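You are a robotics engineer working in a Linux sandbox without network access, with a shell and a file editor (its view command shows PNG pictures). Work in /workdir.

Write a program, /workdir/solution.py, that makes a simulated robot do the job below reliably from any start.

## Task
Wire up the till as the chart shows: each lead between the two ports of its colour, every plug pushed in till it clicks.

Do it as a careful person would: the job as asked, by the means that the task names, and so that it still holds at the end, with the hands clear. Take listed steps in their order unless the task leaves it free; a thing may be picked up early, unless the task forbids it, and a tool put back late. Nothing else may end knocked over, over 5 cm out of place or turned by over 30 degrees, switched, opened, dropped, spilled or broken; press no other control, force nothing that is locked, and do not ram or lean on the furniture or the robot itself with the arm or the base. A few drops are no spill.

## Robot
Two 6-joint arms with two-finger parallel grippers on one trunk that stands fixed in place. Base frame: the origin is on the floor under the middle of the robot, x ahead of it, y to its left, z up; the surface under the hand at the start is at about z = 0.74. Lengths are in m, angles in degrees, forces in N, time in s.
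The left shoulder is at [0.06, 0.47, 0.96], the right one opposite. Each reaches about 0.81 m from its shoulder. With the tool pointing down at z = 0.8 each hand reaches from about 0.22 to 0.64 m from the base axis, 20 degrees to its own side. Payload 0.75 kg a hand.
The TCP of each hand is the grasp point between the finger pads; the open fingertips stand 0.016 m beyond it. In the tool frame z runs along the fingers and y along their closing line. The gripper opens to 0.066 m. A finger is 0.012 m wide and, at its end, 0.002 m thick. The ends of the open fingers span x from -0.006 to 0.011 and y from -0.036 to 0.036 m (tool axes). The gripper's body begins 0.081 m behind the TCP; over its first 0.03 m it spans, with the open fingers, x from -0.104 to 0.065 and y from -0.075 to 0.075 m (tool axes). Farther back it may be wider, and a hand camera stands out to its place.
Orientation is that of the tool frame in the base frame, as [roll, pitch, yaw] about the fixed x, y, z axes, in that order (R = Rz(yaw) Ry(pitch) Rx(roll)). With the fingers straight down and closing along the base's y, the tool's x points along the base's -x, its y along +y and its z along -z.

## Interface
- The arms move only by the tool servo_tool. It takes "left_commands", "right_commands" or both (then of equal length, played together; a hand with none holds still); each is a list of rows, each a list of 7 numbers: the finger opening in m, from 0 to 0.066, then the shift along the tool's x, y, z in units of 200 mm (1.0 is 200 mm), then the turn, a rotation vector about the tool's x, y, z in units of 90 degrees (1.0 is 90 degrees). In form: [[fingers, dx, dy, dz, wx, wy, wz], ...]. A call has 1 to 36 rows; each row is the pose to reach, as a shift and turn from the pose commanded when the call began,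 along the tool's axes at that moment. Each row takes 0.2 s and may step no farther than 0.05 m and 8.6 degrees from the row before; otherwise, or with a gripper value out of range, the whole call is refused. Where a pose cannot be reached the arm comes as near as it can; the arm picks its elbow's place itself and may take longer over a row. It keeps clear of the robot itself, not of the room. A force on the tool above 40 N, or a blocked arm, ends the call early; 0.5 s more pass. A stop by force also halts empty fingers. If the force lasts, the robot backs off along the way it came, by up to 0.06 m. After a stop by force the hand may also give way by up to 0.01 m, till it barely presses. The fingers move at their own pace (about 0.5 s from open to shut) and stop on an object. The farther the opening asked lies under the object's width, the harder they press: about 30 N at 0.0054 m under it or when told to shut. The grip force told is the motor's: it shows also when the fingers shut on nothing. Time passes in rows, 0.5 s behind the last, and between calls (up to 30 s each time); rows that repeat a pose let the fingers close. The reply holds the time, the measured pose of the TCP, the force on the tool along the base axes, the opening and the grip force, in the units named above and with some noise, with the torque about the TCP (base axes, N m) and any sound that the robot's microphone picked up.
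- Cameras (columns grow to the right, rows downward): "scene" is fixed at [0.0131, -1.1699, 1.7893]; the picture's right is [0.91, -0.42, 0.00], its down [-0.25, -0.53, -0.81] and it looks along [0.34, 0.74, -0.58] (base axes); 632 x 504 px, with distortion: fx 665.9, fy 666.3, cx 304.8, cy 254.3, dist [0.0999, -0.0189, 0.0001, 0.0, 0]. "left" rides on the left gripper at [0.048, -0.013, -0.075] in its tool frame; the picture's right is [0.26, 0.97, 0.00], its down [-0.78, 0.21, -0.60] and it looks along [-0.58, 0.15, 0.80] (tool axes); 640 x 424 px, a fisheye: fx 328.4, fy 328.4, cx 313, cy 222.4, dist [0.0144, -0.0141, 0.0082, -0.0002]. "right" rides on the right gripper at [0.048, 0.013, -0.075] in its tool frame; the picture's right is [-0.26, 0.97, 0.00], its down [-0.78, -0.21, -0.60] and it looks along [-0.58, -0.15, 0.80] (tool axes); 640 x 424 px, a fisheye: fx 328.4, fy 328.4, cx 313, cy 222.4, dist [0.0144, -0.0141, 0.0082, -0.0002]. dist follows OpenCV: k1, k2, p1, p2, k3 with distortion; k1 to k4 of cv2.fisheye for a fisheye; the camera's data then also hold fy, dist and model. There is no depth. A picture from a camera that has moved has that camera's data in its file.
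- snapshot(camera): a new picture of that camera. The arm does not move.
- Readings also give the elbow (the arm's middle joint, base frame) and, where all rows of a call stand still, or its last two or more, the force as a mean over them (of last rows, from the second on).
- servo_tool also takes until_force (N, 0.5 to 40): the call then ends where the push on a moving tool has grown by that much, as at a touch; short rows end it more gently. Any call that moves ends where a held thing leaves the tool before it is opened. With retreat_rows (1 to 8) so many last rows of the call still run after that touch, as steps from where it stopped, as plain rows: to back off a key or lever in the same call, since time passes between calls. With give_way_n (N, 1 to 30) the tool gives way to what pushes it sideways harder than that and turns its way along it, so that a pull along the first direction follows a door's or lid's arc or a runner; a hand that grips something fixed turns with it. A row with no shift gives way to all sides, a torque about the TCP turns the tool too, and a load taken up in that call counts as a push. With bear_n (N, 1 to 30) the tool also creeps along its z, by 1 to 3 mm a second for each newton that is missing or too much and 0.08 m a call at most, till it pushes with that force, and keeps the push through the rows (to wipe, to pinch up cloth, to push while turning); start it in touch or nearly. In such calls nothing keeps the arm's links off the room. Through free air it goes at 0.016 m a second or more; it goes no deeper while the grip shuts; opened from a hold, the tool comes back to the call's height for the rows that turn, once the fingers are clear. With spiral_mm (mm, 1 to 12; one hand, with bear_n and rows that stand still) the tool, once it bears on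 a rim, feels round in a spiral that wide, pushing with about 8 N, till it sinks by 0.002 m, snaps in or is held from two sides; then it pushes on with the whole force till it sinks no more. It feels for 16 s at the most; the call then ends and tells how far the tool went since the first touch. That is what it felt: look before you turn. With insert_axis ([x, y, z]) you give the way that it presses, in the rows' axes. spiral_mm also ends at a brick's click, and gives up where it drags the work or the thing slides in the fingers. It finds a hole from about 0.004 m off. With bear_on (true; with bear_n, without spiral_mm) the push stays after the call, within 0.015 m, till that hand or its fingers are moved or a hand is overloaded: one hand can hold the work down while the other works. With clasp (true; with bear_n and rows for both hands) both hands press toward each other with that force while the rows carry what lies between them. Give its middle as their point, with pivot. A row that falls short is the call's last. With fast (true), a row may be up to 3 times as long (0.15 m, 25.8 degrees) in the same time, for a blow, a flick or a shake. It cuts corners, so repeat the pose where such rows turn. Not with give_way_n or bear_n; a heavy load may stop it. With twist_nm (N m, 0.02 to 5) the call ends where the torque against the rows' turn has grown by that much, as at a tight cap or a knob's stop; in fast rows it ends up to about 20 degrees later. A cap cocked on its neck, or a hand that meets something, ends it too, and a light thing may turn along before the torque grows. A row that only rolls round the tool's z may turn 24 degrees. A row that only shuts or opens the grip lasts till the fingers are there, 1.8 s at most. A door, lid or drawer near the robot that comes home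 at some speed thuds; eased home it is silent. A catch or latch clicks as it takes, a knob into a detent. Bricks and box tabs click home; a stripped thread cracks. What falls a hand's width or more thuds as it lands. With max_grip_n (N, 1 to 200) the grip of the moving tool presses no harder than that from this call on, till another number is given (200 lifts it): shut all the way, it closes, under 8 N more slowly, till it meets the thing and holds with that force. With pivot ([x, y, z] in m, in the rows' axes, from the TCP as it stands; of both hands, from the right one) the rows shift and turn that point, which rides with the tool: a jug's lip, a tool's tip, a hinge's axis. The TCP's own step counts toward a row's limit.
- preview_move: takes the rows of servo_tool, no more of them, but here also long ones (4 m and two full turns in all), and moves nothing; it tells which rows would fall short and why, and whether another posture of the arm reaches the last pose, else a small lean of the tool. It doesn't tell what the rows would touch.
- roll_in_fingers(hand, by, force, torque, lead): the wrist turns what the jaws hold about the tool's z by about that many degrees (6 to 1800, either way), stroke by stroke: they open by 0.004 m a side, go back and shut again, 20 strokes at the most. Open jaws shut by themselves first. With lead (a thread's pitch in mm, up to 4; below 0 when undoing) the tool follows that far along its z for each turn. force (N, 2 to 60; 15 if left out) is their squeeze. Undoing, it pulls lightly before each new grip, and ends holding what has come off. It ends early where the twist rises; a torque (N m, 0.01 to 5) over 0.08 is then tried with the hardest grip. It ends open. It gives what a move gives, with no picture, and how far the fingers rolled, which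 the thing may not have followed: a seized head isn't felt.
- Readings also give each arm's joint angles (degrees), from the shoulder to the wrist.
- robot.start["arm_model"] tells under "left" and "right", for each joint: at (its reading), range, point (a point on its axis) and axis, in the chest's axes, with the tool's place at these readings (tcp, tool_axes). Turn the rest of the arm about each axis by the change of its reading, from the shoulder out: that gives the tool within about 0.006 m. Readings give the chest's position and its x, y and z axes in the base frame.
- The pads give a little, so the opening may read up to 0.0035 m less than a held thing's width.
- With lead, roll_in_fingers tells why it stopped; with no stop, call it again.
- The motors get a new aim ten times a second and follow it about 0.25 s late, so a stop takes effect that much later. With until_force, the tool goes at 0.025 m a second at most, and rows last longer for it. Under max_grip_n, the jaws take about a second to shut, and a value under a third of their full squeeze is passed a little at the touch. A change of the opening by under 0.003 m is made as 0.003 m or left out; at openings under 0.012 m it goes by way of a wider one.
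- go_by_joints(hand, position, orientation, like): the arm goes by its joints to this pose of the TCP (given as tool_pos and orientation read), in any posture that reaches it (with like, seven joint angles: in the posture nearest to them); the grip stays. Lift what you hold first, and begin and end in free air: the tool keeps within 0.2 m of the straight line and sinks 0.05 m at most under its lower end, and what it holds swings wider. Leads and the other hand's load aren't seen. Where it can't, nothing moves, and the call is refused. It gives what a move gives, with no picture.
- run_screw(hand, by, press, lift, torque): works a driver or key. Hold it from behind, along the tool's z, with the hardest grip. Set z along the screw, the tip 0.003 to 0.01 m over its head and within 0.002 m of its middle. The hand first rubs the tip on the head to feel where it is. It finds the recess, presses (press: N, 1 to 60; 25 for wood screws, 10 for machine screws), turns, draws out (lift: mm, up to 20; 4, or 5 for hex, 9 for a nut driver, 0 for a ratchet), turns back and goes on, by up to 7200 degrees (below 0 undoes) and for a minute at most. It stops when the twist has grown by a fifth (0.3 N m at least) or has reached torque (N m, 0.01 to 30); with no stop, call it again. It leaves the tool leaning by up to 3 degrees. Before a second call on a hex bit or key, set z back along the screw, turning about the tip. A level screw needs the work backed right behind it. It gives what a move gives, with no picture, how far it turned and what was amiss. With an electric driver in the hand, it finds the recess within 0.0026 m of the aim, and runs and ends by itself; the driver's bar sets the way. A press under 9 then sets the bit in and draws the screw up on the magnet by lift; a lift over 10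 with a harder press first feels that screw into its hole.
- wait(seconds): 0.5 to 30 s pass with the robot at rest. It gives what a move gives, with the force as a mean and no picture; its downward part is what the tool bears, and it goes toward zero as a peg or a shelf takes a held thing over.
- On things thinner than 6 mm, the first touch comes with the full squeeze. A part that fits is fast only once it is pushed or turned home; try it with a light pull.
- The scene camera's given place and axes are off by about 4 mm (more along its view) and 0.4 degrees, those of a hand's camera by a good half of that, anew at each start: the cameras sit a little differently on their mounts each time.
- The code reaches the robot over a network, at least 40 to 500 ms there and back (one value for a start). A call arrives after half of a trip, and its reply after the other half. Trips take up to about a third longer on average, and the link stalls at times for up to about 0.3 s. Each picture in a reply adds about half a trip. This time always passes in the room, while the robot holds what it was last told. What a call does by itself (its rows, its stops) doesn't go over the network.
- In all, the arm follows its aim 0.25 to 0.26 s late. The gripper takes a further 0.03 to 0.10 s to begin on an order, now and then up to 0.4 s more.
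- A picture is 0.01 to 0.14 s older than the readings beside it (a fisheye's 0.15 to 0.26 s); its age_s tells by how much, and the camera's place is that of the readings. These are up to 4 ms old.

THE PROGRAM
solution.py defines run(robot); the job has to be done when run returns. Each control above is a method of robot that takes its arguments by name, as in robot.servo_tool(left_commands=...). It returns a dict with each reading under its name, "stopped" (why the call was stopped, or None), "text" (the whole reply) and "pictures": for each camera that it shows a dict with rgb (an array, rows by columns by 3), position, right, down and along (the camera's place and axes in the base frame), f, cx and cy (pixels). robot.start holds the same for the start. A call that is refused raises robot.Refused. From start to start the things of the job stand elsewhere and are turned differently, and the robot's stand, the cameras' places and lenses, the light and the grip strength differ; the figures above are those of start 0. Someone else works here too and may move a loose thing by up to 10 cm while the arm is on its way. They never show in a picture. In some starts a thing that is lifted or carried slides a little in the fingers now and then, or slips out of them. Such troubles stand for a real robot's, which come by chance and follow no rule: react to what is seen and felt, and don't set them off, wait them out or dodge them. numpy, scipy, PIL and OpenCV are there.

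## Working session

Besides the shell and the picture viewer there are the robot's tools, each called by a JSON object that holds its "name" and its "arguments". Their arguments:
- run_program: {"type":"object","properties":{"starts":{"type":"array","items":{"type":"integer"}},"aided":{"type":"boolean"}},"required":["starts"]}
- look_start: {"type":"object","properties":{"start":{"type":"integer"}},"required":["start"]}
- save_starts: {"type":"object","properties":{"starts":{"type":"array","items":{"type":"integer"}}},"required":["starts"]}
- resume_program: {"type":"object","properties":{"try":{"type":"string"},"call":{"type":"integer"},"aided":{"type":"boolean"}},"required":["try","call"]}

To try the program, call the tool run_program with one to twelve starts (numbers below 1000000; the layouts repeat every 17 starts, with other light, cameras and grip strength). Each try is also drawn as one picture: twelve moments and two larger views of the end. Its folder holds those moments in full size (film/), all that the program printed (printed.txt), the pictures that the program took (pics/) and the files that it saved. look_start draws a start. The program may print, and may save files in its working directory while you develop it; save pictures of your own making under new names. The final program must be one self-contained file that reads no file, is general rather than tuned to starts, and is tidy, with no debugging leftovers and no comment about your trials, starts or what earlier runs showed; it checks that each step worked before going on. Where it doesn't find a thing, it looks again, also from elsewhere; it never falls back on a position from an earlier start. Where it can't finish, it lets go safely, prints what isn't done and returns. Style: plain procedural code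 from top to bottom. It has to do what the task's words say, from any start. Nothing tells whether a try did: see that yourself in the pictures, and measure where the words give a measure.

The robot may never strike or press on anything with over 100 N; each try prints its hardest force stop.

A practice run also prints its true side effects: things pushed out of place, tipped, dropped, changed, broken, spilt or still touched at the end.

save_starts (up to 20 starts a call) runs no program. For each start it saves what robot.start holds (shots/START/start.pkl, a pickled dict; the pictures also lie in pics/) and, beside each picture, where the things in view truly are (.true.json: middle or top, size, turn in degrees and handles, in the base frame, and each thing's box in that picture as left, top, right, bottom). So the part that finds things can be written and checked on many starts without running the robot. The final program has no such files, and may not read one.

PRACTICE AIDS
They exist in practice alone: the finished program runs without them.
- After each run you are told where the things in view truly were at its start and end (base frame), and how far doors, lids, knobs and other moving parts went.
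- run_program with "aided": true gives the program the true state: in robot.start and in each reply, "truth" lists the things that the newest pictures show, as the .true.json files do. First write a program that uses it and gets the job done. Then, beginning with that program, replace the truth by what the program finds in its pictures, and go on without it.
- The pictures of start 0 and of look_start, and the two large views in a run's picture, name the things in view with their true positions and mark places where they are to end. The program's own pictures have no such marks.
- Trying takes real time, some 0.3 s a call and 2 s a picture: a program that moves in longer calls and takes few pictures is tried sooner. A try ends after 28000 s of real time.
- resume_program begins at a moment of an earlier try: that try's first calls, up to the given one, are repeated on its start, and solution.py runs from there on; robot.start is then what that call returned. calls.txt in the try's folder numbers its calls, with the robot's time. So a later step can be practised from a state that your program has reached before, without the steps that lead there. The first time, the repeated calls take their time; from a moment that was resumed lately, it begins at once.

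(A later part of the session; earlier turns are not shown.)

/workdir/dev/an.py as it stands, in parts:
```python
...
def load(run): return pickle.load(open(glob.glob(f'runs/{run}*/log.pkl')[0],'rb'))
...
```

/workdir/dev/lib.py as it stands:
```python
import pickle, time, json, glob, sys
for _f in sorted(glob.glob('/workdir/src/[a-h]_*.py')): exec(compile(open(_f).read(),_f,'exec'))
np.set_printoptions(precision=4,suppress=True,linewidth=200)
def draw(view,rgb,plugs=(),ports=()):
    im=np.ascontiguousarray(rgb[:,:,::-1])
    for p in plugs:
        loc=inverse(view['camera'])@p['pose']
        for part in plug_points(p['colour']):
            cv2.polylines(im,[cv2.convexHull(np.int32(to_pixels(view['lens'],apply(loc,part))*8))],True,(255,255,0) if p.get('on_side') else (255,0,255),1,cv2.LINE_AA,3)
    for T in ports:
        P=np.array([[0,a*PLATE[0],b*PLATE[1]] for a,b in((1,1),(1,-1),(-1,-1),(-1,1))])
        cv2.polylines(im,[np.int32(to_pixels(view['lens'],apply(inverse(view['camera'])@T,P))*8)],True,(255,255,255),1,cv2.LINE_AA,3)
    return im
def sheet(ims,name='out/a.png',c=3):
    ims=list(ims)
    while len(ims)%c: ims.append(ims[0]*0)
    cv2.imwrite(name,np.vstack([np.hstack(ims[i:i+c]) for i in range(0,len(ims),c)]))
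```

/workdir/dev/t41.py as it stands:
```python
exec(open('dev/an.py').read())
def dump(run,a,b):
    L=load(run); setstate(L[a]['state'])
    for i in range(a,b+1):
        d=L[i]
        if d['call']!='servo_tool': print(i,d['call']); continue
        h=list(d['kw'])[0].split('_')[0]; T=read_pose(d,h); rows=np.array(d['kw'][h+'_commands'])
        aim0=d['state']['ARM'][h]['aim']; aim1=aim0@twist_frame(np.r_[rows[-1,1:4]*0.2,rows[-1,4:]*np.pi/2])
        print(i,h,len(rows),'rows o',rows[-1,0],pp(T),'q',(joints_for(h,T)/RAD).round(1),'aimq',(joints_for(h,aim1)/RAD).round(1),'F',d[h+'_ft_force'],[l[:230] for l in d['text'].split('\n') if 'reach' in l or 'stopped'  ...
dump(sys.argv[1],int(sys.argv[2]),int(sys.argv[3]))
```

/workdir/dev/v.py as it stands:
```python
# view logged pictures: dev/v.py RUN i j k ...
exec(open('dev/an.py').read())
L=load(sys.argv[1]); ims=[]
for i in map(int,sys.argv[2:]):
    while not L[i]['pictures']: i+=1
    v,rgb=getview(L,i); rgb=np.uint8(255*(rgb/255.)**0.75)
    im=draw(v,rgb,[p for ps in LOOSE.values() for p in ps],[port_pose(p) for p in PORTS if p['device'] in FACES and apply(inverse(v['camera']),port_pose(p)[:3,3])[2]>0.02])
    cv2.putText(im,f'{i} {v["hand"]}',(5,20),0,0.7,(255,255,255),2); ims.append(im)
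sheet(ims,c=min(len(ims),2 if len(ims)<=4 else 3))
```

View /workdir/runs/044_start14/film.png

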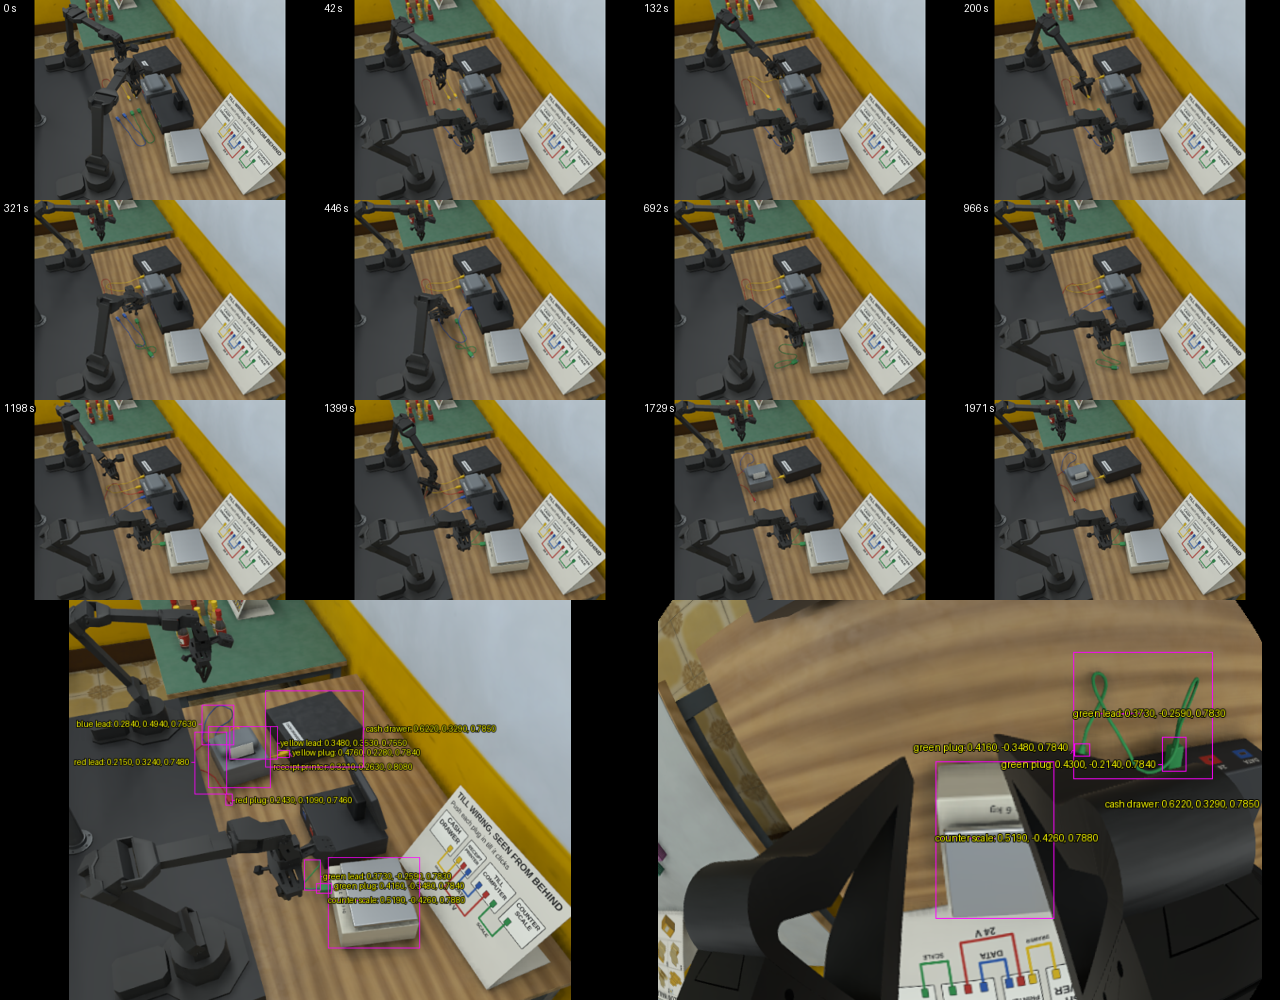

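```bash
cd /workdir && python dev/t41.py 044_start2 253 264 | cut -c1-330; echo; python dev/t41.py 044_start10 124 135 | cut -c1-330; echo; python dev/t41.py 044_start14 540 551 | cut -c1-330
```

```text
253 snapshot
254 right 28 rows o 0.0 [ 311.3 -112.1  800.7] [-134.5    3.3 -112.2] q [ 73.9  36.  103.1 -55.8  59.6  45.4] aimq [ 73.8  36.4 102.7 -56.   59.2  45.9] F [-3.7, -9.2, 4.5] []
255 right 6 rows o 0.0 [ 312.4 -111.5  759.9] [-134.4    3.7 -112.5] q [ 73.9  42.1 101.9 -58.5  57.   50.8] aimq [ 74.1  42.6 101.7 -58.4  56.6  51. ] F [-2.8, -9.1, 4.8] []
256 right 3 rows o 0.0 [ 311.3 -109.4  757. ] [-135.     4.1 -112.3] q [ 73.9  42.3 101.9 -58.5  56.2  51.1] aimq [ 74.3  43.  101.6 -58.6  56.4  51.3] F [-1.2, -5.7, 6.1] []
257 right 2 rows o 0.0 [ 311.8 -108.   756.9] [-135.     4.3 -112.3] q [ 73.9  42.5 101.6 -58.6  56.1  51.2] aimq [ 74.   42.9 101.5 -58.6  55.9  51.2] F [-3.5, -8.1, 5.4] []
258 right 5 rows o 0.029 [ 311.8 -107.6  756.7] [-135.1    4.5 -112.4] q [ 73.9  42.5 101.6 -58.6  56.   51.4] aimq [ 74.   42.9 101.5 -58.6  55.9  51.2] F [-1.7, -3.9, 4.1] []
259 right 6 rows o 0.029 [ 297.1 -101.7  771. ] [-135.1    4.8 -112.5] q [ 76.   40.5 101.7 -56.4  58.   50.7] aimq [ 80.5  35.2 100.8 -52.   62.8  48. ] F [3.3, 10.1, -7.9] ["right hand out of reach, approached as far as the arm can: row 2 (row 2: the arm would meet the robot's body; short by 0.01 m and 0.0 degrees)"]
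260 right 2 rows o 0.029 [ 296.9 -101.9  771.3] [-135.1    4.8 -112.6] q [ 76.   40.5 101.7 -56.4  58.1  50.7] aimq [ 76.2  39.  101.3 -56.4  58.1  50.6] F [4.3, 9.8, -8.2] []
261 right 5 rows o 0.029 [ 296.  -102.1  771.4] [-135.1    4.7 -112.5] q [ 76.1  40.4 101.8 -56.3  58.1  50.6] aimq [ 80.6  35.1 100.8 -51.9  63.   48.3] F [2.4, 7.2, -8.2] ["right hand out of reach, approached as far as the arm can: row 1 (row 1: the arm would meet the robot's body; short by 0.014 m and 0.0 degrees)"]
262 right 2 rows o 0.029 [ 295.9 -102.2  771.5] [-135.1    4.7 -112.5] q [ 76.2  40.4 101.9 -56.3  58.1  50.6] aimq [ 76.3  38.9 101.4 -56.3  58.2  50.5] F [3.4, 7.5, -7.3] []
263 right 5 rows o 0.029 [ 295.8 -102.2  771.7] [-135.1    4.7 -112.5] q [ 76.2  40.3 101.9 -56.3  58.1  50.6] aimq [ 80.8  35.  100.9 -51.8  63.   48.3] F [2.8, 7.2, -8.0] ["right hand out of reach, approached as far as the arm can: row 1 (row 1: the arm would meet the robot's body; short by 0.015 m and 0.0 degrees)"]
264 right 2 rows o 0.029 [ 295.7 -102.3  771.8] [-135.1    4.7 -112.5] q [ 76.2  40.3 101.9 -56.3  58.1  50.6] aimq [ 76.3  38.8 101.5 -56.3  58.2  50.5] F [2.8, 6.1, -7.1] []

124 left 5 rows o 0.0 [402.8 -88.6 805.8] [163.7  25.6  47.8] q [ 52.2  61.   43.4  25.6  56.5 -87. ] aimq [ 53.2  57.8  44.1  26.5  55.4 -87.3] F [3.0, 3.7, -9.0] []
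125 snapshot
126 left 36 rows o 0.0 [405.9 -80.1 819.1] [166.4  25.3  52.8] q [ 51.8  59.   44.3  23.8  58.3 -81.7] aimq [ 62.5  38.6  86.4 -39.2  48.1  93.7] F [-13.3, 18.0, 1.0] ['stopped in row 5 (left hand): the force on the tool passed its limit at 40 N (the readings are from after the stop); the commanded pose is now the measured one']
127 left 36 rows o 0.0 [296.6 105.3 828.9] [-178.7   29.5 -170.2] q [ 69.8  25.1 107.6 -40.4  47.7 107.2] aimq [ 70.8  23.3 108.2 -40.   47.9 107. ] F [14.8, -11.6, -10.6] []
128 left 6 rows o 0.0 [288.6 108.6 806.3] [-176.3   30.2 -166.7] q [ 71.   27.2 110.2 -44.6  44.6 116.4] aimq [ 71.4  27.6 110.7 -43.9  44.5 115.8] F [6.1, -0.3, 2.7] []
129 left 6 rows o 0.0 [281.7 105.7 764.1] [-176.2   28.8 -167.6] q [ 71.4  33.  110.4 -47.7  39.5 121.2] aimq [ 71.4  33.8 109.8 -47.9  40.1 121.6] F [2.0, 4.0, 4.1] []
130 left 3 rows o 0.0 [283.1 106.5 761.3] [-176.7   29.2 -167.4] q [ 71.4  33.7 109.9 -48.   40.1 121.7] aimq [ 71.2  34.2 109.7 -48.2  40.  122. ] F [-0.7, 7.2, 4.5] []
131 left 2 rows o 0.0 [283.2 106.3 761.4] [-176.7   29.2 -167.4] q [ 71.4  33.7 109.9 -48.   40.1 121.7] aimq [ 71.3  34.2 109.5 -48.1  40.1 121.8] F [-1.2, 6.8, 5.2] []
132 left 5 rows o 0.029 [282.3 106.3 760.5] [-176.7   29.2 -167.3] q [ 71.5  33.8 109.9 -48.   40.1 122. ] aimq [ 71.3  34.2 109.5 -48.1  40.1 121.8] F [-1.2, 3.7, 4.2] []
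133 left 6 rows o 0.029 [271.2 105.5 777. ] [-177.1   29.2 -167.2] q [ 73.1  31.2 110.3 -45.4  42.7 120.4] aimq [ 76.4  24.1 109.6 -41.5  48.3 117.5] F [3.6, -9.2, -7.1] ["left hand out of reach, approached as far as the arm can: row 2 (row 2: the arm would meet the robot's body; short by 0.013 m and 0.0 degrees)"]
134 left 2 rows o 0.029 [271.  105.8 777.1] [-177.1   29.2 -167.2] q [ 73.1  31.1 110.4 -45.4  42.7 120.5] aimq [ 73.3  29.8 109.9 -45.3  42.7 120.3] F [2.9, -8.0, -7.1] []
135 left 5 rows o 0.029 [249.7 103.1 815.2] [-177.4   29.6 -167.5] q [ 76.4  25.4 110.8 -41.3  48.3 117.6] aimq [ 76.5  24.1 109.7 -41.   48.6 117.5] F [1.2, -2.4, -6.2] []

540 snapshot
541 left 36 rows o 0.0 [374.  -81.5 853.5] [179.9  43.7 143.4] q [ 66.6  42.8  75.5 -44.4  29.7  63. ] aimq [ 66.8  43.3  75.4 -46.6  29.4  65.7] F [-6.5, 13.1, 4.3] []
542 left 6 rows o 0.0 [375.4 -82.2 794.8] [179.7  44.4 143.9] q [ 66.8  49.5  75.6 -56.3  25.8  76.5] aimq [ 66.8  49.7  76.6 -58.5  25.4  78.9] F [0.9, -3.2, 3.3] []
543 left 6 rows o 0.0 [381.6 -83.5 762.3] [-179.7   46.3  144.8] q [ 66.5  54.1  74.6 -67.8  23.6  88.7] aimq [ 66.5  55.   74.7 -67.4  23.6  88.5] F [-5.1, 10.8, 6.8] []
544 left 3 rows o 0.0 [380.4 -82.4 755.4] [-179.9   45.9  144.7] q [ 66.5  54.8  74.5 -68.1  23.6  89.1] aimq [ 66.8  55.4  75.1 -68.   23.5  89.2] F [-0.5, 3.5, 5.2] []
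545 left 2 rows o 0.0 [380.  -82.2 755. ] [179.7  45.8 144.2] q [ 66.6  54.8  74.5 -67.9  23.6  88.6] aimq [ 66.7  55.4  74.9 -68.1  23.3  89.2] F [-3.6, 10.1, 7.5] []
546 left 5 rows o 0.025 [380.8 -81.6 754.8] [-179.9   45.6  144.8] q [ 66.4  54.8  74.4 -67.2  23.6  88.3] aimq [ 66.7  55.4  74.9 -68.1  23.3  89.2] F [-4.1, 7.7, 9.2] []
547 left 6 rows o 0.025 [345.3 -50.4 796.9] [-179.9   45.8  144.9] q [ 68.9  43.   89.5 -74.4  24.4  98. ] aimq [ 69.3  41.   89.7 -73.8  24.8  97.3] F [5.7, -12.2, -8.9] []
548 snapshot
549 left 29 rows o 0.03 [ 267.   457.5 1000.3] [-177.2   -2.6 -177.2] q [  0.6 -26.2 126.9   3.   81.7   3. ] aimq [  1.1 -26.3 127.    2.1  81.7   3.5] F [10.4, -0.9, 2.7] []
550 right 26 rows o 0.027 [ 336.2 -111.4  815.9] [171.6  23.5 128.3] q [ 63.   32.9  94.5 -29.5  58.3 130. ] aimq [ 63.3  32.9  93.9 -29.2  57.7 129.9] F [-4.2, -9.3, 3.1] []
551 snapshot
```

```bash
cd /workdir && python dev/v.py 044_start14 530 533 540 548 551 553
```

```text
(no output)
```

View /workdir/out/a.png

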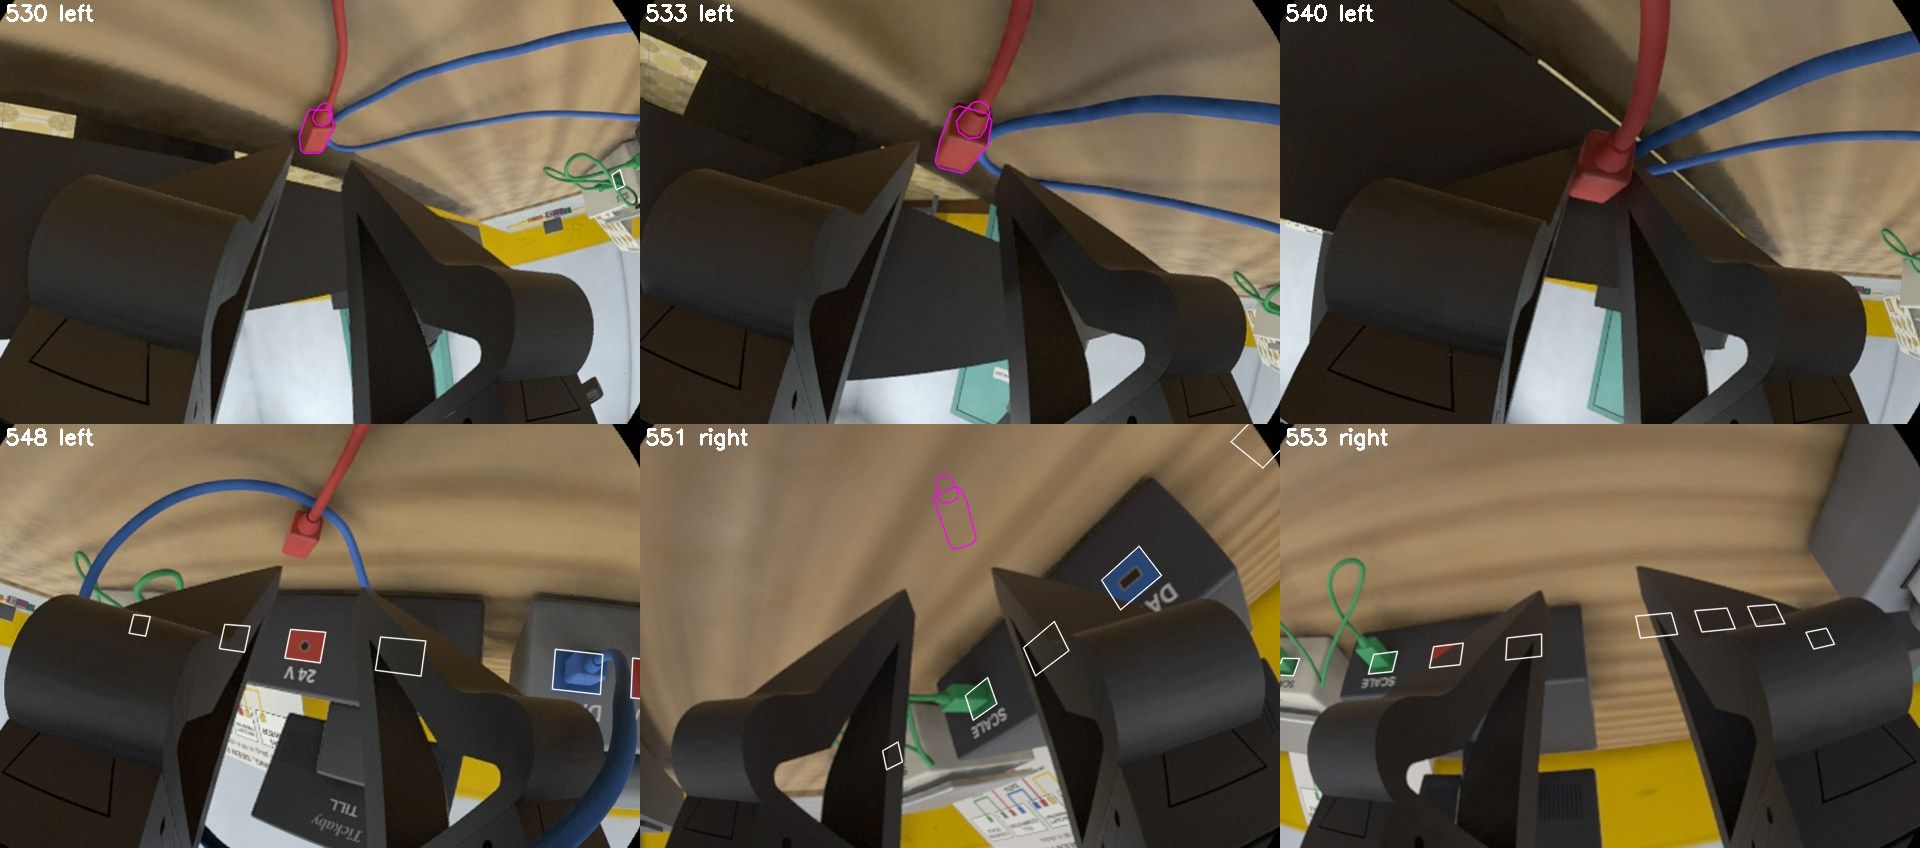

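```bash
cd /workdir && cat > dev/t49.py <<'EOF'
# when do devices jump?
exec(open('dev/an.py').read())
for path in sys.argv[1:]:
    L=pickle.load(open(path+'/log.pkl','rb')); last={}
    for i,d in enumerate(L):
        for t in d.get('truth',[]) if d['pictures'] else []:
            if 'plug' in t['name'] or 'lead' in t['name']: continue
            c=np.array(t['centre'])
            if t['name'] in last and np.linalg.norm(c-last[t['name']][1])>0.008: print(path,t['name'],last[t['name']],'->',i,c,t['yaw'])
            last[t['name']]=(i,c,t['yaw'])
    del L
EOF
python dev/t49.py runs/044_start{2,3,4,5,10} runs/033_start{0,1,6,7,8}; python dev/t41.py 044_start10 68 76 | cut -c1-250;  python dev/t41.py 044_start10 141 148 | cut -c1-250; python dev/t41.py 044_start10 419 426 | cut -c1-250;  python dev/t41.py 044_start10 446 452 | cut -c1-250; grep -n "force on" runs/044_start4/printed.txt | cut -c1-100
```

```text
runs/044_start10 cash drawer (56, array([0.62 , 0.208, 0.785]), -77.0) -> 63 [0.601 0.203 0.785] -81.0
runs/044_start10 cash drawer (125, array([0.601, 0.203, 0.785]), -81.0) -> 138 [0.588 0.213 0.785] -87.0
68 snapshot
69 left 6 rows o 0.025 [391.7 -93.9 765.3] [153.4  20.3  44.3] q [ 55.5  58.1  58.7  23.6  35.  -91.4] aimq [ 55.8  58.3  59.2  23.4  34.5 -91.9] F [-9.5, 14.3, 3.3] []
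70 left 3 rows o 0.025 [391.  -95.1 764.2] [153.1  20.2  44.2] q [ 55.7  58.2  58.8  23.5  34.5 -91.3] aimq [ 55.9  59.1  58.3  23.3  34.4 -91.6] F [-5.6, 8.7, 4.2] []
71 left 3 rows o 0.025 [390.2 -96.6 763.8] [152.7  19.7  43.4] q [ 55.9  58.4  58.5  23.1  34.4 -91.7] aimq [ 55.9  59.2  58.2  23.2  34.4 -92.1] F [-2.1, 6.0, 4.9] []
72 left 5 rows o 0.0 [390.4 -96.9 764.1] [152.6  19.7  43.4] q [ 55.9  58.4  58.5  23.1  34.3 -91.7] aimq [ 55.9  59.2  58.2  23.2  34.4 -92.1] F [-2.3, 5.2, 5.6] []
73 left 2 rows o 0.0 [391.6 -98.4 767.3] [152.   19.9  43.4] q [ 55.9  58.1  58.5  23.3  33.9 -91.8] aimq [ 56.   59.1  58.1  23.   34.1 -91.6] F [4.3, -2.5, 5.2] []
74 left 5 rows o 0.0261 [390.5 -99.4 766.6] [151.9  19.9  43.3] q [ 56.   58.2  58.5  23.3  33.7 -91.8] aimq [ 56.   59.1  58.1  23.   34.1 -91.6] F [2.3, -2.5, 1.7] []
75 left 6 rows o 0.0261 [388.6 -64.  824.4] [151.8  19.7  43.4] q [ 54.1  45.8  71.2  24.6  34.  -94.4] aimq [ 54.   44.4  71.3  24.7  34.1 -94.6] F [6.5, -8.0, -5.9] []
76 snapshot
141 snapshot
142 right 6 rows o 0.020999999999999998 [292.6 -21.1 767.1] [158.5  11.4  53.1] q [  69.4   57.2   57.   -17.6   83.1 -161. ] aimq [  69.2   58.    58.   -17.7   82.4 -160.9] F [0.4, 1.5, 3.3] []
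143 right 3 rows o 0.020999999999999998 [294.1 -24.1 760.5] [158.6  11.3  53.1] q [  69.1   57.3   58.2  -17.7   81.7 -160.9] aimq [  69.    58.2   58.4  -17.9   81.8 -160.8] F [2.2, 6.6, 7.7] []
144 right 5 rows o 0.0 [293.9 -24.2 760.2] [158.3  11.2  53.4] q [  69.3   57.2   58.5  -18.    81.5 -160.9] aimq [  69.    58.2   58.4  -17.9   81.8 -160.8] F [4.7, 16.2, 8.8] []
145 right 2 rows o 0.0 [293.9 -24.1 760.3] [158.3  11.2  53.4] q [  69.3   57.2   58.5  -18.    81.5 -160.9] aimq [  69.2   57.9   58.9  -18.1   81.3 -160.8] F [-1.9, -1.2, 7.8] []
146 right 5 rows o 0.0224 [294.7 -24.5 761.1] [158.1  11.1  53.4] q [  69.3   57.1   58.6  -18.3   81.5 -160.8] aimq [  69.2   57.9   58.9  -18.1   81.3 -160.8] F [2.7, 5.6, 7.7] []
147 right 6 rows o 0.0224 [282.   -0.2 823.7] [158.   10.7  53.4] q [  71.4   55.7   48.6  -17.7   92.6 -162.2] aimq [  71.4   53.4   49.3  -17.4   92.1 -162.3] F [0.2, -2.2, -6.3] []
148 snapshot
419 right 6 rows o 0.0 [336.1  40.6 807.3] [172.3  15.8 155.3] q [ 67.   51.3  58.9 -17.8  63.4  97.8] aimq [ 68.   49.2  58.  -17.1  63.7  97.1] F [8.7, 6.6, -10.5] []
420 snapshot
421 right 36 rows o 0.0 [348.5  31.4 822.6] [175.5  18.5 164.2] q [ 66.1  49.7  59.3 -19.5  65.   88.5] aimq [ 68.3  36.8  90.  -65.6  44.1 -91.3] F [-3.9, -14.2, -3.0] ['stopped in row 5 (right hand): the force on the tool passed its limit at 40 N (
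422 right 30 rows o 0.0 [351.2  23.6 818.1] [176.4  14.2 167.5] q [ 63.9  48.9  60.7 -14.4  64.1  81.6] aimq [ 49.7  40.8  96.1  92.6  27.6 -41.4] F [-2.6, -8.6, -2.8] ['stopped in row 5 (right hand): the force on the tool passed its limit at 40 N (t
423 right 29 rows o 0.0 [357.3  19.3 823.1] [176.6  12.  169.6] q [ 62.3  48.4  60.4 -11.5  64.8  76.7] aimq [ 49.7  40.8  96.1  92.6  27.6 -41.4] F [-3.7, -11.6, -2.7] ['stopped in row 5 (right hand): the force on the tool passed its limit at 40 N (
424 right 28 rows o 0.0 [359.   17.2 822.7] [175.9   9.2 172.8] q [60.9 47.9 61.1 -7.8 63.9 70.7] aimq [ 49.7  40.8  96.1  92.6  27.6 -41.4] F [-3.1, -10.5, -3.8] ['stopped in row 5 (right hand): the force on the tool passed its limit at 40 N (the re
425 right 24 rows o 0.0 [350.8  27.6 808.4] [ 129.6    9.8 -174.3] q [ 50.3  40.1  96.4  91.9  28.2 -40.4] aimq [ 49.7  38.7  96.9  92.6  27.6 -41.4] F [7.7, 9.7, -7.5] []
426 right 6 rows o 0.0 [358.6  26.2 767.2] [ 129.4   10.5 -175.5] q [ 49.8  46.1  95.  102.1  28.1 -51.6] aimq [ 49.7  46.8  94.9 102.1  28.5 -52. ] F [-7.4, -8.7, 6.8] []
446 snapshot
447 left 26 rows o 0.0 [310.6  37.2 796.7] [-136.3    5.1  176. ] q [ 49.9  31.8 112.4  92.2  25.8 -39.8] aimq [ 49.5  32.3 112.3  93.2  25.8 -41.7] F [-1.1, 1.9, 4.2] []
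448 left 6 rows o 0.0 [309.8  39.5 765. ] [-136.3    7.1  174. ] q [ 49.8  36.6 112.3 102.2  26.6 -53.8] aimq [ 49.5  39.1 111.3 102.8  26.8 -52.8] F [-14.2, 13.4, 20.7] []
449 left 3 rows o 0.0 [312.   35.4 765.3] [-135.6    8.   173.7] q [ 49.8  37.1 111.7 103.8  26.8 -56. ] aimq [ 49.4  39.6 110.5 103.4  26.9 -53.5] F [2.2, -1.3, 0.9] ['stopped in row 3 (left hand): the force on the tool passed its limit at 40 N (the
450 left 2 rows o 0.0 [311.9  35.6 765.3] [-135.6    8.1  173.6] q [ 49.8  37.1 111.7 103.9  26.9 -56.2] aimq [ 49.7  37.6 111.3 103.8  26.9 -56.1] F [-2.9, 2.5, 3.0] []
451 left 4 rows o 0.0 [284.8  42.7 763.3] [-136.2    7.7  174.2] q [ 52.7  35.1 116.9 112.8  25.9 -62.8] aimq [ 53.4  34.2 116.9 112.8  26.2 -63.3] F [8.0, -4.5, -9.7] []
452 left 5 rows o 0.0 [284.3  74.9 792.7] [-136.3    7.7  174.1] q [ 49.4  27.6 123.5 106.8  27.  -59.5] aimq [ 49.1  26.2 124.1 107.2  27.1 -59.8] F [6.4, -6.8, -8.8] []
47:   [113] !! stopped=stopped in row 1 (left hand): the force on the tool passed its limit at 40 N 
```

```bash
cd /workdir; wc -l src/*.py; cat src/a_head.py src/c_motion.py
```

```text
  225 src/a_head.py
  355 src/b_vision.py
  118 src/c_motion.py
  176 src/d_world.py
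  159 src/e_plan.py
  336 src/f_act.py
   80 src/g_main.py
 1449 total
"""Wire up the till: each of the four leads goes between the two ports of its colour."""
import itertools

import cv2
import numpy as np
from scipy import ndimage
from scipy.optimize import least_squares
from scipy.spatial.transform import Rotation

HANDS = ("left", "right")
COLOURS = ("yellow", "red", "blue", "green")
TABLE_Z = 0.74
PORT_Z = 0.7853
RAD = np.pi / 180

# A plug's frame lies in the middle of its body: x toward the tip, y across its wide side.
BODY = {"yellow": (0.015, 0.0085, 0.0065), "red": (0.015, 0.0065, 0.0065),
        "blue": (0.015, 0.0085, 0.0065), "green": (0.015, 0.0105, 0.0065)}
TIP = {"yellow": 0.013, "red": 0.010, "blue": 0.009, "green": 0.009}
ROUNDING = 0.0023
BOOT = (0.010, 0.0046, 0.003)  # length, radius at the body, radius at the cord
BY_BOOT = -0.022  # where along a plug the fingers take it by its boot

# A port's frame lies in the middle of its coloured plate: x into the device, z up.
PLATE = (0.01485, 0.01085, 0.0036)  # half width, half height, corner radius
HOLE = {"yellow": (0.0073, 0.0054, 0.0002), "red": (0.0038, 0.0039, 0.0037),
        "blue": (0.0073, 0.0037, 0.0002), "green": (0.0084, 0.0038, 0.0002)}

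# The devices from left to right, as on the chart. Ports: how far left of the middle of the face they lie.
# Boxes: from and to behind the face, half width, top. Push: how many newtons the device takes without sliding.
DEVICES = {"cash drawer": {"ports": {"yellow": -0.085}, "push": 16, "boxes": [(0, 0.285, 0.125, 0.83)]},
           "printer": {"ports": {"yellow": 0.05, "red": 0.0, "blue": -0.05}, "push": 8.5,
                       "boxes": [(0, 0.18, 0.08, 0.825), (0.032, 0.15, 0.066, 0.865)]},
           "till": {"ports": {"blue": 0.07, "red": 0.0, "green": -0.07}, "push": 16,
                    "boxes": [(0, 0.2, 0.12, 0.822), (0.115, 0.2, 0.12, 1.0)]},
           "scale": {"ports": {"green": 0.055}, "push": 12, "boxes": [(0, 0.2, 0.105, 0.836)]}}
DECK = (0.174, 0.838)  # front edge and top of the deck that carries the arms

WOOD = np.array([130.0, 104.0, 72.0])
HUE = {"yellow": (41, 66, 0.55), "red": (-18, 13, 0.42),  # from, to, least saturation
       "blue": (205, 240, 0.42), "green": (110, 165, 0.36)}
TINT = {"yellow": (0, 1, -1.2), "red": (1, -1.15, 0), "blue": (-0.5, -0.5, 1), "green": (-1, 1, 0)}

# By how much each joint reads beyond its aim after turning up, and after turning down.
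LAG = np.array([[-0.14, -0.55, -0.42, -0.04, -0.05, -0.1], [0.14, 1.55, 0.4, 0.04, 0.22, 0.1]]) * RAD
STIFFNESS = np.array([170, 200, 370, 75, 160, 20])  # N m per radian
JOINT_RANGE = np.array([[-170, -100, 28, -110, 10, -168], [170, 67, 170, 110, 122, 168]])

PAD = np.array([0.003, 0.0, 0.012])  # the spot between the fingertips that holds a plug, in the tool's frame
FINGER_EDGE = np.array([[-0.031, 0.0076, -0.06], [0, 0, 0.016]])  # the far edge of a shut finger, as the camera sees it
MARGIN = 5  # pixels beside a finger's edge that are not trusted
# Points on the outside of the gripper's rail, far block, camera and wrist, in the tool's frame.
GRIPPER = np.array([*itertools.product((-0.024, 0, 0.022), np.linspace(-0.075, 0.075, 11), (-0.08, -0.1)),
                    *itertools.product((-0.104, -0.08, -0.055), (-0.023, 0, 0.023), (-0.098, -0.138)),
                    *itertools.product((0.04, 0.065), (-0.025, 0, 0.025), (-0.068, -0.09)),
                    *itertools.product((-0.03, 0.03), (-0.03, 0.03), (-0.13, -0.17, -0.21))])
# The same for a finger, its y counted from its pad, beginning with the four corners of its tip.
FINGER = np.array([(x, y, 0.016 - t) for t in (0, 0.008, 0.016, 0.024, 0.033, 0.042, 0.052, 0.063, 0.075)
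                   for y in (0, min(0.002 + 0.42 * t, 0.028))
                   for x in np.linspace(-min(0.002 + 0.42 * t, 0.029), min(0.008 + 0.35 * t, 0.029), 5 if y and t else 2)])
WIGGLE = np.array([0.4, 1, -0.4, -1]) * 5.5 * RAD  # one stroke of rolling the hand to and fro
SIDE = {"left": 1, "right": -1}
ORDER = ("yellow", "green", "red", "blue")

# Where the left hand looks from (x, y, z, heading, tilt); the right hand's posts are their mirror images.
POSTS = [(0.28, 0.03, 0.96, 0, -10), (0.31, 0.02, 0.88, -10, 20), (0.33, -0.02, 0.93, 60, 0),
         (0.33, 0.28, 0.93, -60, 0), (0.31, 0.28, 0.88, 10, 20), (0.28, 0.25, 0.96, 0, -10),
         (0.3, 0.15, 0.9, 0, 25), (0.3, 0.36, 0.92, 20, 10), (0.26, 0.15, 0.93, 30, -20), (0.33, 0.14, 0.9, -30, 0)]
# Where the tip is aimed across a port, try after try.
AIM_OFFSETS = [(0, 0), (0, 0), (0, 0.0012), (0, -0.0012), (0.0012, 0), (-0.0012, 0), (0, 0.0022), (0, -0.0022)]

ARM = {}
FACES = {}  # each device's face, as a frame like that of a port
PORTS = [{"device": name, "colour": colour, "offset": offset, "wired": False, "lost": False, "tries": 0}
         for name, device in DEVICES.items() for colour, offset in device["ports"].items()]
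LOOSE = {colour: [] for colour in COLOURS}  # the plugs on the table, the latest seen first
CELL = 0.002
GRID = np.stack(np.meshgrid(np.arange(0.1, 0.7, CELL), np.arange(-0.6, 0.6, CELL), TABLE_Z + 0.002, indexing="ij"), -1)[:, :, 0]
CORDS = np.zeros(GRID.shape[:2], int)  # for each cell of the table: 0, or the number of the colour lying there
MISSES = []  # grips that have failed, with the pose of the plug
HEARD = []


# ---------------------------------------------------------------- geometry

def rot_x(a):
    c, s = np.cos(a), np.sin(a)
    return np.array([[1, 0, 0], [0, c, -s], [0, s, c]])


def rot_y(a):
    c, s = np.cos(a), np.sin(a)
    return np.array([[c, 0, s], [0, 1, 0], [-s, 0, c]])


def rot_z(a):
    c, s = np.cos(a), np.sin(a)
    return np.array([[c, -s, 0], [s, c, 0], [0, 0, 1]])


def frame(place=(0, 0, 0), turn=np.eye(3)):
    pose = np.eye(4)
    pose[:3, :3], pose[:3, 3] = turn, place
    return pose


def twist_frame(twist):
    return frame(twist[:3], cv2.Rodrigues(np.array(twist[3:], float))[0])


def frame_twist(pose):
    return np.r_[pose[:3, 3], Rotation.from_matrix(pose[:3, :3]).as_rotvec()]


def inverse(pose):
    return frame(-pose[:3, 3] @ pose[:3, :3], pose[:3, :3].T)


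def shifted(pose, shift):
    """The pose moved along the base axes."""
    return frame(pose[:3, 3] + shift, pose[:3, :3])


def apply(pose, points):
    return points @ pose[:3, :3].T + pose[:3, 3]


def heading(pose):
    return np.arctan2(pose[1, 0], pose[0, 0])


def gap(a, b):
    return np.linalg.norm(a[:3, 3] - b[:3, 3])


def unit(v):
    return v / (np.linalg.norm(v, axis=-1, keepdims=True) + 1e-12)


# ---------------------------------------------------------------- the arms' kinematics

def read_pose(reply, hand):
    turn = Rotation.from_euler("xyz", reply[hand + "_orientation"], degrees=True)
    return frame(reply[hand + "_tool_pos"], turn.as_matrix())


def camera_pose(picture):
    u, _, v = np.linalg.svd(np.array([picture["right"], picture["down"], picture["along"]]).T)
    return frame(picture["position"], u @ v)


def set_up_arm(start, hand):
    model = start["arm_model"][hand]
    shoulder, elbow, wrist = np.array(model["point"])[[1, 3, 5]]
    upper = elbow - shoulder
    arm = ARM[hand] = {
        "sign": np.sign(model["axis"][0][2]),
        "shoulder": shoulder + start["chest position"],
        "upper": np.linalg.norm(upper),
        "fore": np.linalg.norm(wrist - elbow),
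        "tool": np.linalg.norm(model["tcp"] - wrist),
        "crank": np.arctan2(np.hypot(*upper[:2]), upper[2]) - model["at"][1] * RAD,
        "errors": np.zeros(17),
        "gain": wood_gain(start["pictures"][hand]["rgb"]),
        "opening": 0.066,
        "width": 0.066,
        "load": None,
        "aim": read_pose(start, hand),
        "way": np.ones(6)}
    arm["mount"] = inverse(arm["aim"]) @ camera_pose(start["pictures"][hand])
    arm["joints"] = joints_for(hand, arm["aim"])


def pose_for(hand, q):
    arm = ARM[hand]
    s, turn = arm["sign"], rot_z(arm["sign"] * q[0])
    place = arm["shoulder"] + (turn @ rot_y(q[1] + arm["crank"]))[:, 2] * arm["upper"]
    turn = turn @ rot_y(q[1] + q[2])
    place = place + turn[:, 2] * arm["fore"]
    turn = turn @ rot_z(s * q[3]) @ rot_y(q[4]) @ rot_z(s * q[5])
    return frame(place + turn[:, 2] * arm["tool"], turn)


def joints_for(hand, pose):
    """Joint angles with the elbow up; beyond its reach the arm is stretched toward the pose."""
    arm = ARM[hand]
    s, a, b = arm["sign"], arm["upper"], arm["fore"]
    wrist = pose[:3, 3] - pose[:3, 2] * arm["tool"] - arm["shoulder"]
    waist = np.arctan2(wrist[1], wrist[0])
    bend = np.arccos(np.clip((wrist @ wrist - a * a - b * b) / (2 * a * b), -1, 1))
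    lean = np.arctan2(np.hypot(*wrist[:2]), wrist[2]) - np.arctan2(b * np.sin(bend), a + b * np.cos(bend))
    m = (rot_z(waist) @ rot_y(lean + bend)).T @ pose[:3, :3]
    return np.array([s * waist, lean - arm["crank"], bend + arm["crank"], s * np.arctan2(m[1, 2], m[0, 2]),
                     np.arccos(np.clip(m[2, 2], -1, 1)), s * np.arctan2(m[2, 1], -m[2, 0])])


def base_error(hand, errors):
    shoulder = frame(ARM[hand]["shoulder"])
    return shoulder @ twist_frame(np.r_[errors[12:], 0]) @ inverse(shoulder)


def true_tool(hand, q=None, errors=None):
    """Where the tool really is at these readings. The errors: 6 joint offsets, 6 of the camera's mount, 5 of the base."""
    q = ARM[hand]["joints"] if q is None else q
    errors = ARM[hand]["errors"] if errors is None else errors
    return base_error(hand, errors) @ pose_for(hand, q + errors[:6])


def true_camera(hand, q, errors=None):
    errors = ARM[hand]["errors"] if errors is None else errors
    return true_tool(hand, q, errors) @ ARM[hand]["mount"] @ twist_frame(errors[6:12])


def jacobian(hand, point):
    """How a point in the tool's frame moves with each joint."""
    q = ARM[hand]["joints"]
    return np.array([apply(true_tool(hand, q + d), point) - apply(true_tool(hand), point) for d in np.eye(6) * 1e-5]).T / 1e-5


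def readings_for(hand, pose):
    """What the joints read when the tool really is at this pose."""
    errors = ARM[hand]["errors"]
    return joints_for(hand, inverse(base_error(hand, errors)) @ pose) - errors[:6]


# ---------------------------------------------------------------- moving

def tool_turn(yaw, tilt, lean=0.0):
    """The fingers point down and by the tilt toward the heading; the camera looks that way from behind them."""
    return rot_z(yaw) @ rot_x(lean) @ rot_y(np.pi - tilt)


def backed(pose, distance):
    return pose @ frame((0, 0, -distance))


def joint_room(q):
    """By how many degrees the joints stay within their working range; below zero they do not."""
    return min((q / RAD - JOINT_RANGE[0]).min(), (JOINT_RANGE[1] - q / RAD).min())


def between(a, b, step, turn):
    """Poses along the straight way from a to b, b included."""
    way = frame_twist(inverse(a) @ b)
    count = int(max(1, np.ceil(np.linalg.norm(way[:3]) / step), np.ceil(np.linalg.norm(way[3:]) / turn)))
    return [a @ twist_frame(way * k / count) for k in range(1, count + 1)]


def swing(a, b):
    """Readings along the way on which every joint turns evenly."""
    count = int(np.ceil(abs((b - a) * [1.3, 1.3, 1, 0.8, 0.8, 0.7]).max() / (4 * RAD))) + 1
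    return [a + (b - a) * k / count for k in range(1, count + 1)]


def listen(reply):
    HEARD.append(str(reply.get("heard", "")))
    return reply


def trailing(arm, q):
    """By how much the joints read beyond their aims at this posture; the shoulder's share grows with the reach."""
    reach = arm["upper"] * np.sin(q[1] + arm["crank"]) + arm["fore"] * np.sin(q[1] + q[2])
    return np.where(arm["way"] > 0, *LAG) * [1, reach / 0.43, 1, 1, 1, 1]


def send(robot, hand, aims, **options):
    """Gives the motors these aims one after the other, in as many rows and calls as that takes."""
    arm = ARM[hand]
    aims = [pose for a, b in zip([arm["aim"]] + aims, aims) for pose in between(a, b, 0.047, 8 * RAD)]
    for first in range(0, len(aims), 36):
        part = aims[first:first + 36]
        ways = [frame_twist(inverse(arm["aim"]) @ aim) for aim in part]
        rows = [[float(v) for v in (arm["opening"], *way[:3] / 0.2, *way[3:] / (np.pi / 2))] for way in ways]
        reply = listen(robot.servo_tool(**{hand + "_commands": rows}, **options))
        arm["joints"], arm["width"] = joints_for(hand, read_pose(reply, hand)), reply[hand + "_gripper_width"]
        arm["force"] = np.array(reply.get(hand + "_mean force", reply[hand + "_ft_force"]))
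        if "the measured one" in reply["text"]:
            arm["aim"] = read_pose(reply, hand)
        elif reply["stopped"] or "out of reach" in reply["text"]:
            arm["aim"] = pose_for(hand, arm["joints"] - trailing(arm, arm["joints"]))
        else:
            arm["aim"] = part[-1]
            continue
        raise RuntimeError(f"the {hand} arm was held up")


def follow(robot, hand, path):
    """Takes the joints through these readings. Each joint trails its aim by its friction, so the aim runs ahead."""
    arm = ARM[hand]
    aim, last, turned, aims = joints_for(hand, arm["aim"]), arm["joints"], arm["joints"], []
    for q in path:
        moves = abs(q - last) > 0.03 * RAD
        turned = np.where(moves & (np.sign(q - last) != arm["way"]), last, turned)
        arm["way"] = np.where(moves, np.sign(q - last), arm["way"])
        aim = np.where(moves, q - trailing(arm, q), aim)
        last = np.where(moves, q, last)
        aims.append(pose_for(hand, aim))
    send(robot, hand, aims + aims[-1:] * 2)
    # A joint that has just slid some way tells where its aim really is.
    slid = (arm["joints"] - turned) * arm["way"] > 0.3 * RAD
    arm["aim"] = pose_for(hand, np.where(slid, arm["joints"] - trailing(arm, arm["joints"]), aim))


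def go_straight(robot, hand, *poses, step=0.02):
    stops = [true_tool(hand), *poses]
    follow(robot, hand, [readings_for(hand, pose) for a, b in zip(stops, stops[1:]) for pose in between(a, b, step, 6 * RAD)])


def draw_back(robot, hand, distance):
    """Lifts the hand along its fingers, or as near to that as the joints allow."""
    here = true_tool(hand)
    ways = [shifted(backed(here, share * distance), (0, 0, (1 - share) * distance)) for share in (1, 0.7, 0.35, 0)]
    go_straight(robot, hand, next((way for way in ways if joint_room(readings_for(hand, way)) > -2), ways[-1]))


def step_aim(robot, hand, step, rows=3):
    send(robot, hand, [pose_for(hand, joints_for(hand, ARM[hand]["aim"]) + step)] * rows)


def nudge(robot, hand, pose):
    """A small step: the aim moves by what is missing, and through most of the play of a joint that has to turn back."""
    arm = ARM[hand]
    step = readings_for(hand, pose) - arm["joints"]
    back = (step * arm["way"] < 0) & (abs(step) > np.array([0.08, 0.1, 0.12, 0.6, 0.4, 0.6]) * RAD)
    arm["way"] = np.where(back, -arm["way"], arm["way"])
    step_aim(robot, hand, step + 0.7 * back * arm["way"] * (LAG[1] - LAG[0]))


def ease_off(robot, hand):
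    """Takes the push off the tool without moving it."""
    arm = ARM[hand]
    send(robot, hand, [pose_for(hand, arm["joints"] - trailing(arm, arm["joints"]))] * 2)


def set_fingers(robot, hand, opening):
    ARM[hand]["opening"] = opening
    send(robot, hand, [ARM[hand]["aim"]] * 5)


def look(robot, hand):
    return make_view(hand, listen(robot.snapshot(camera=hand))["pictures"][hand])
```

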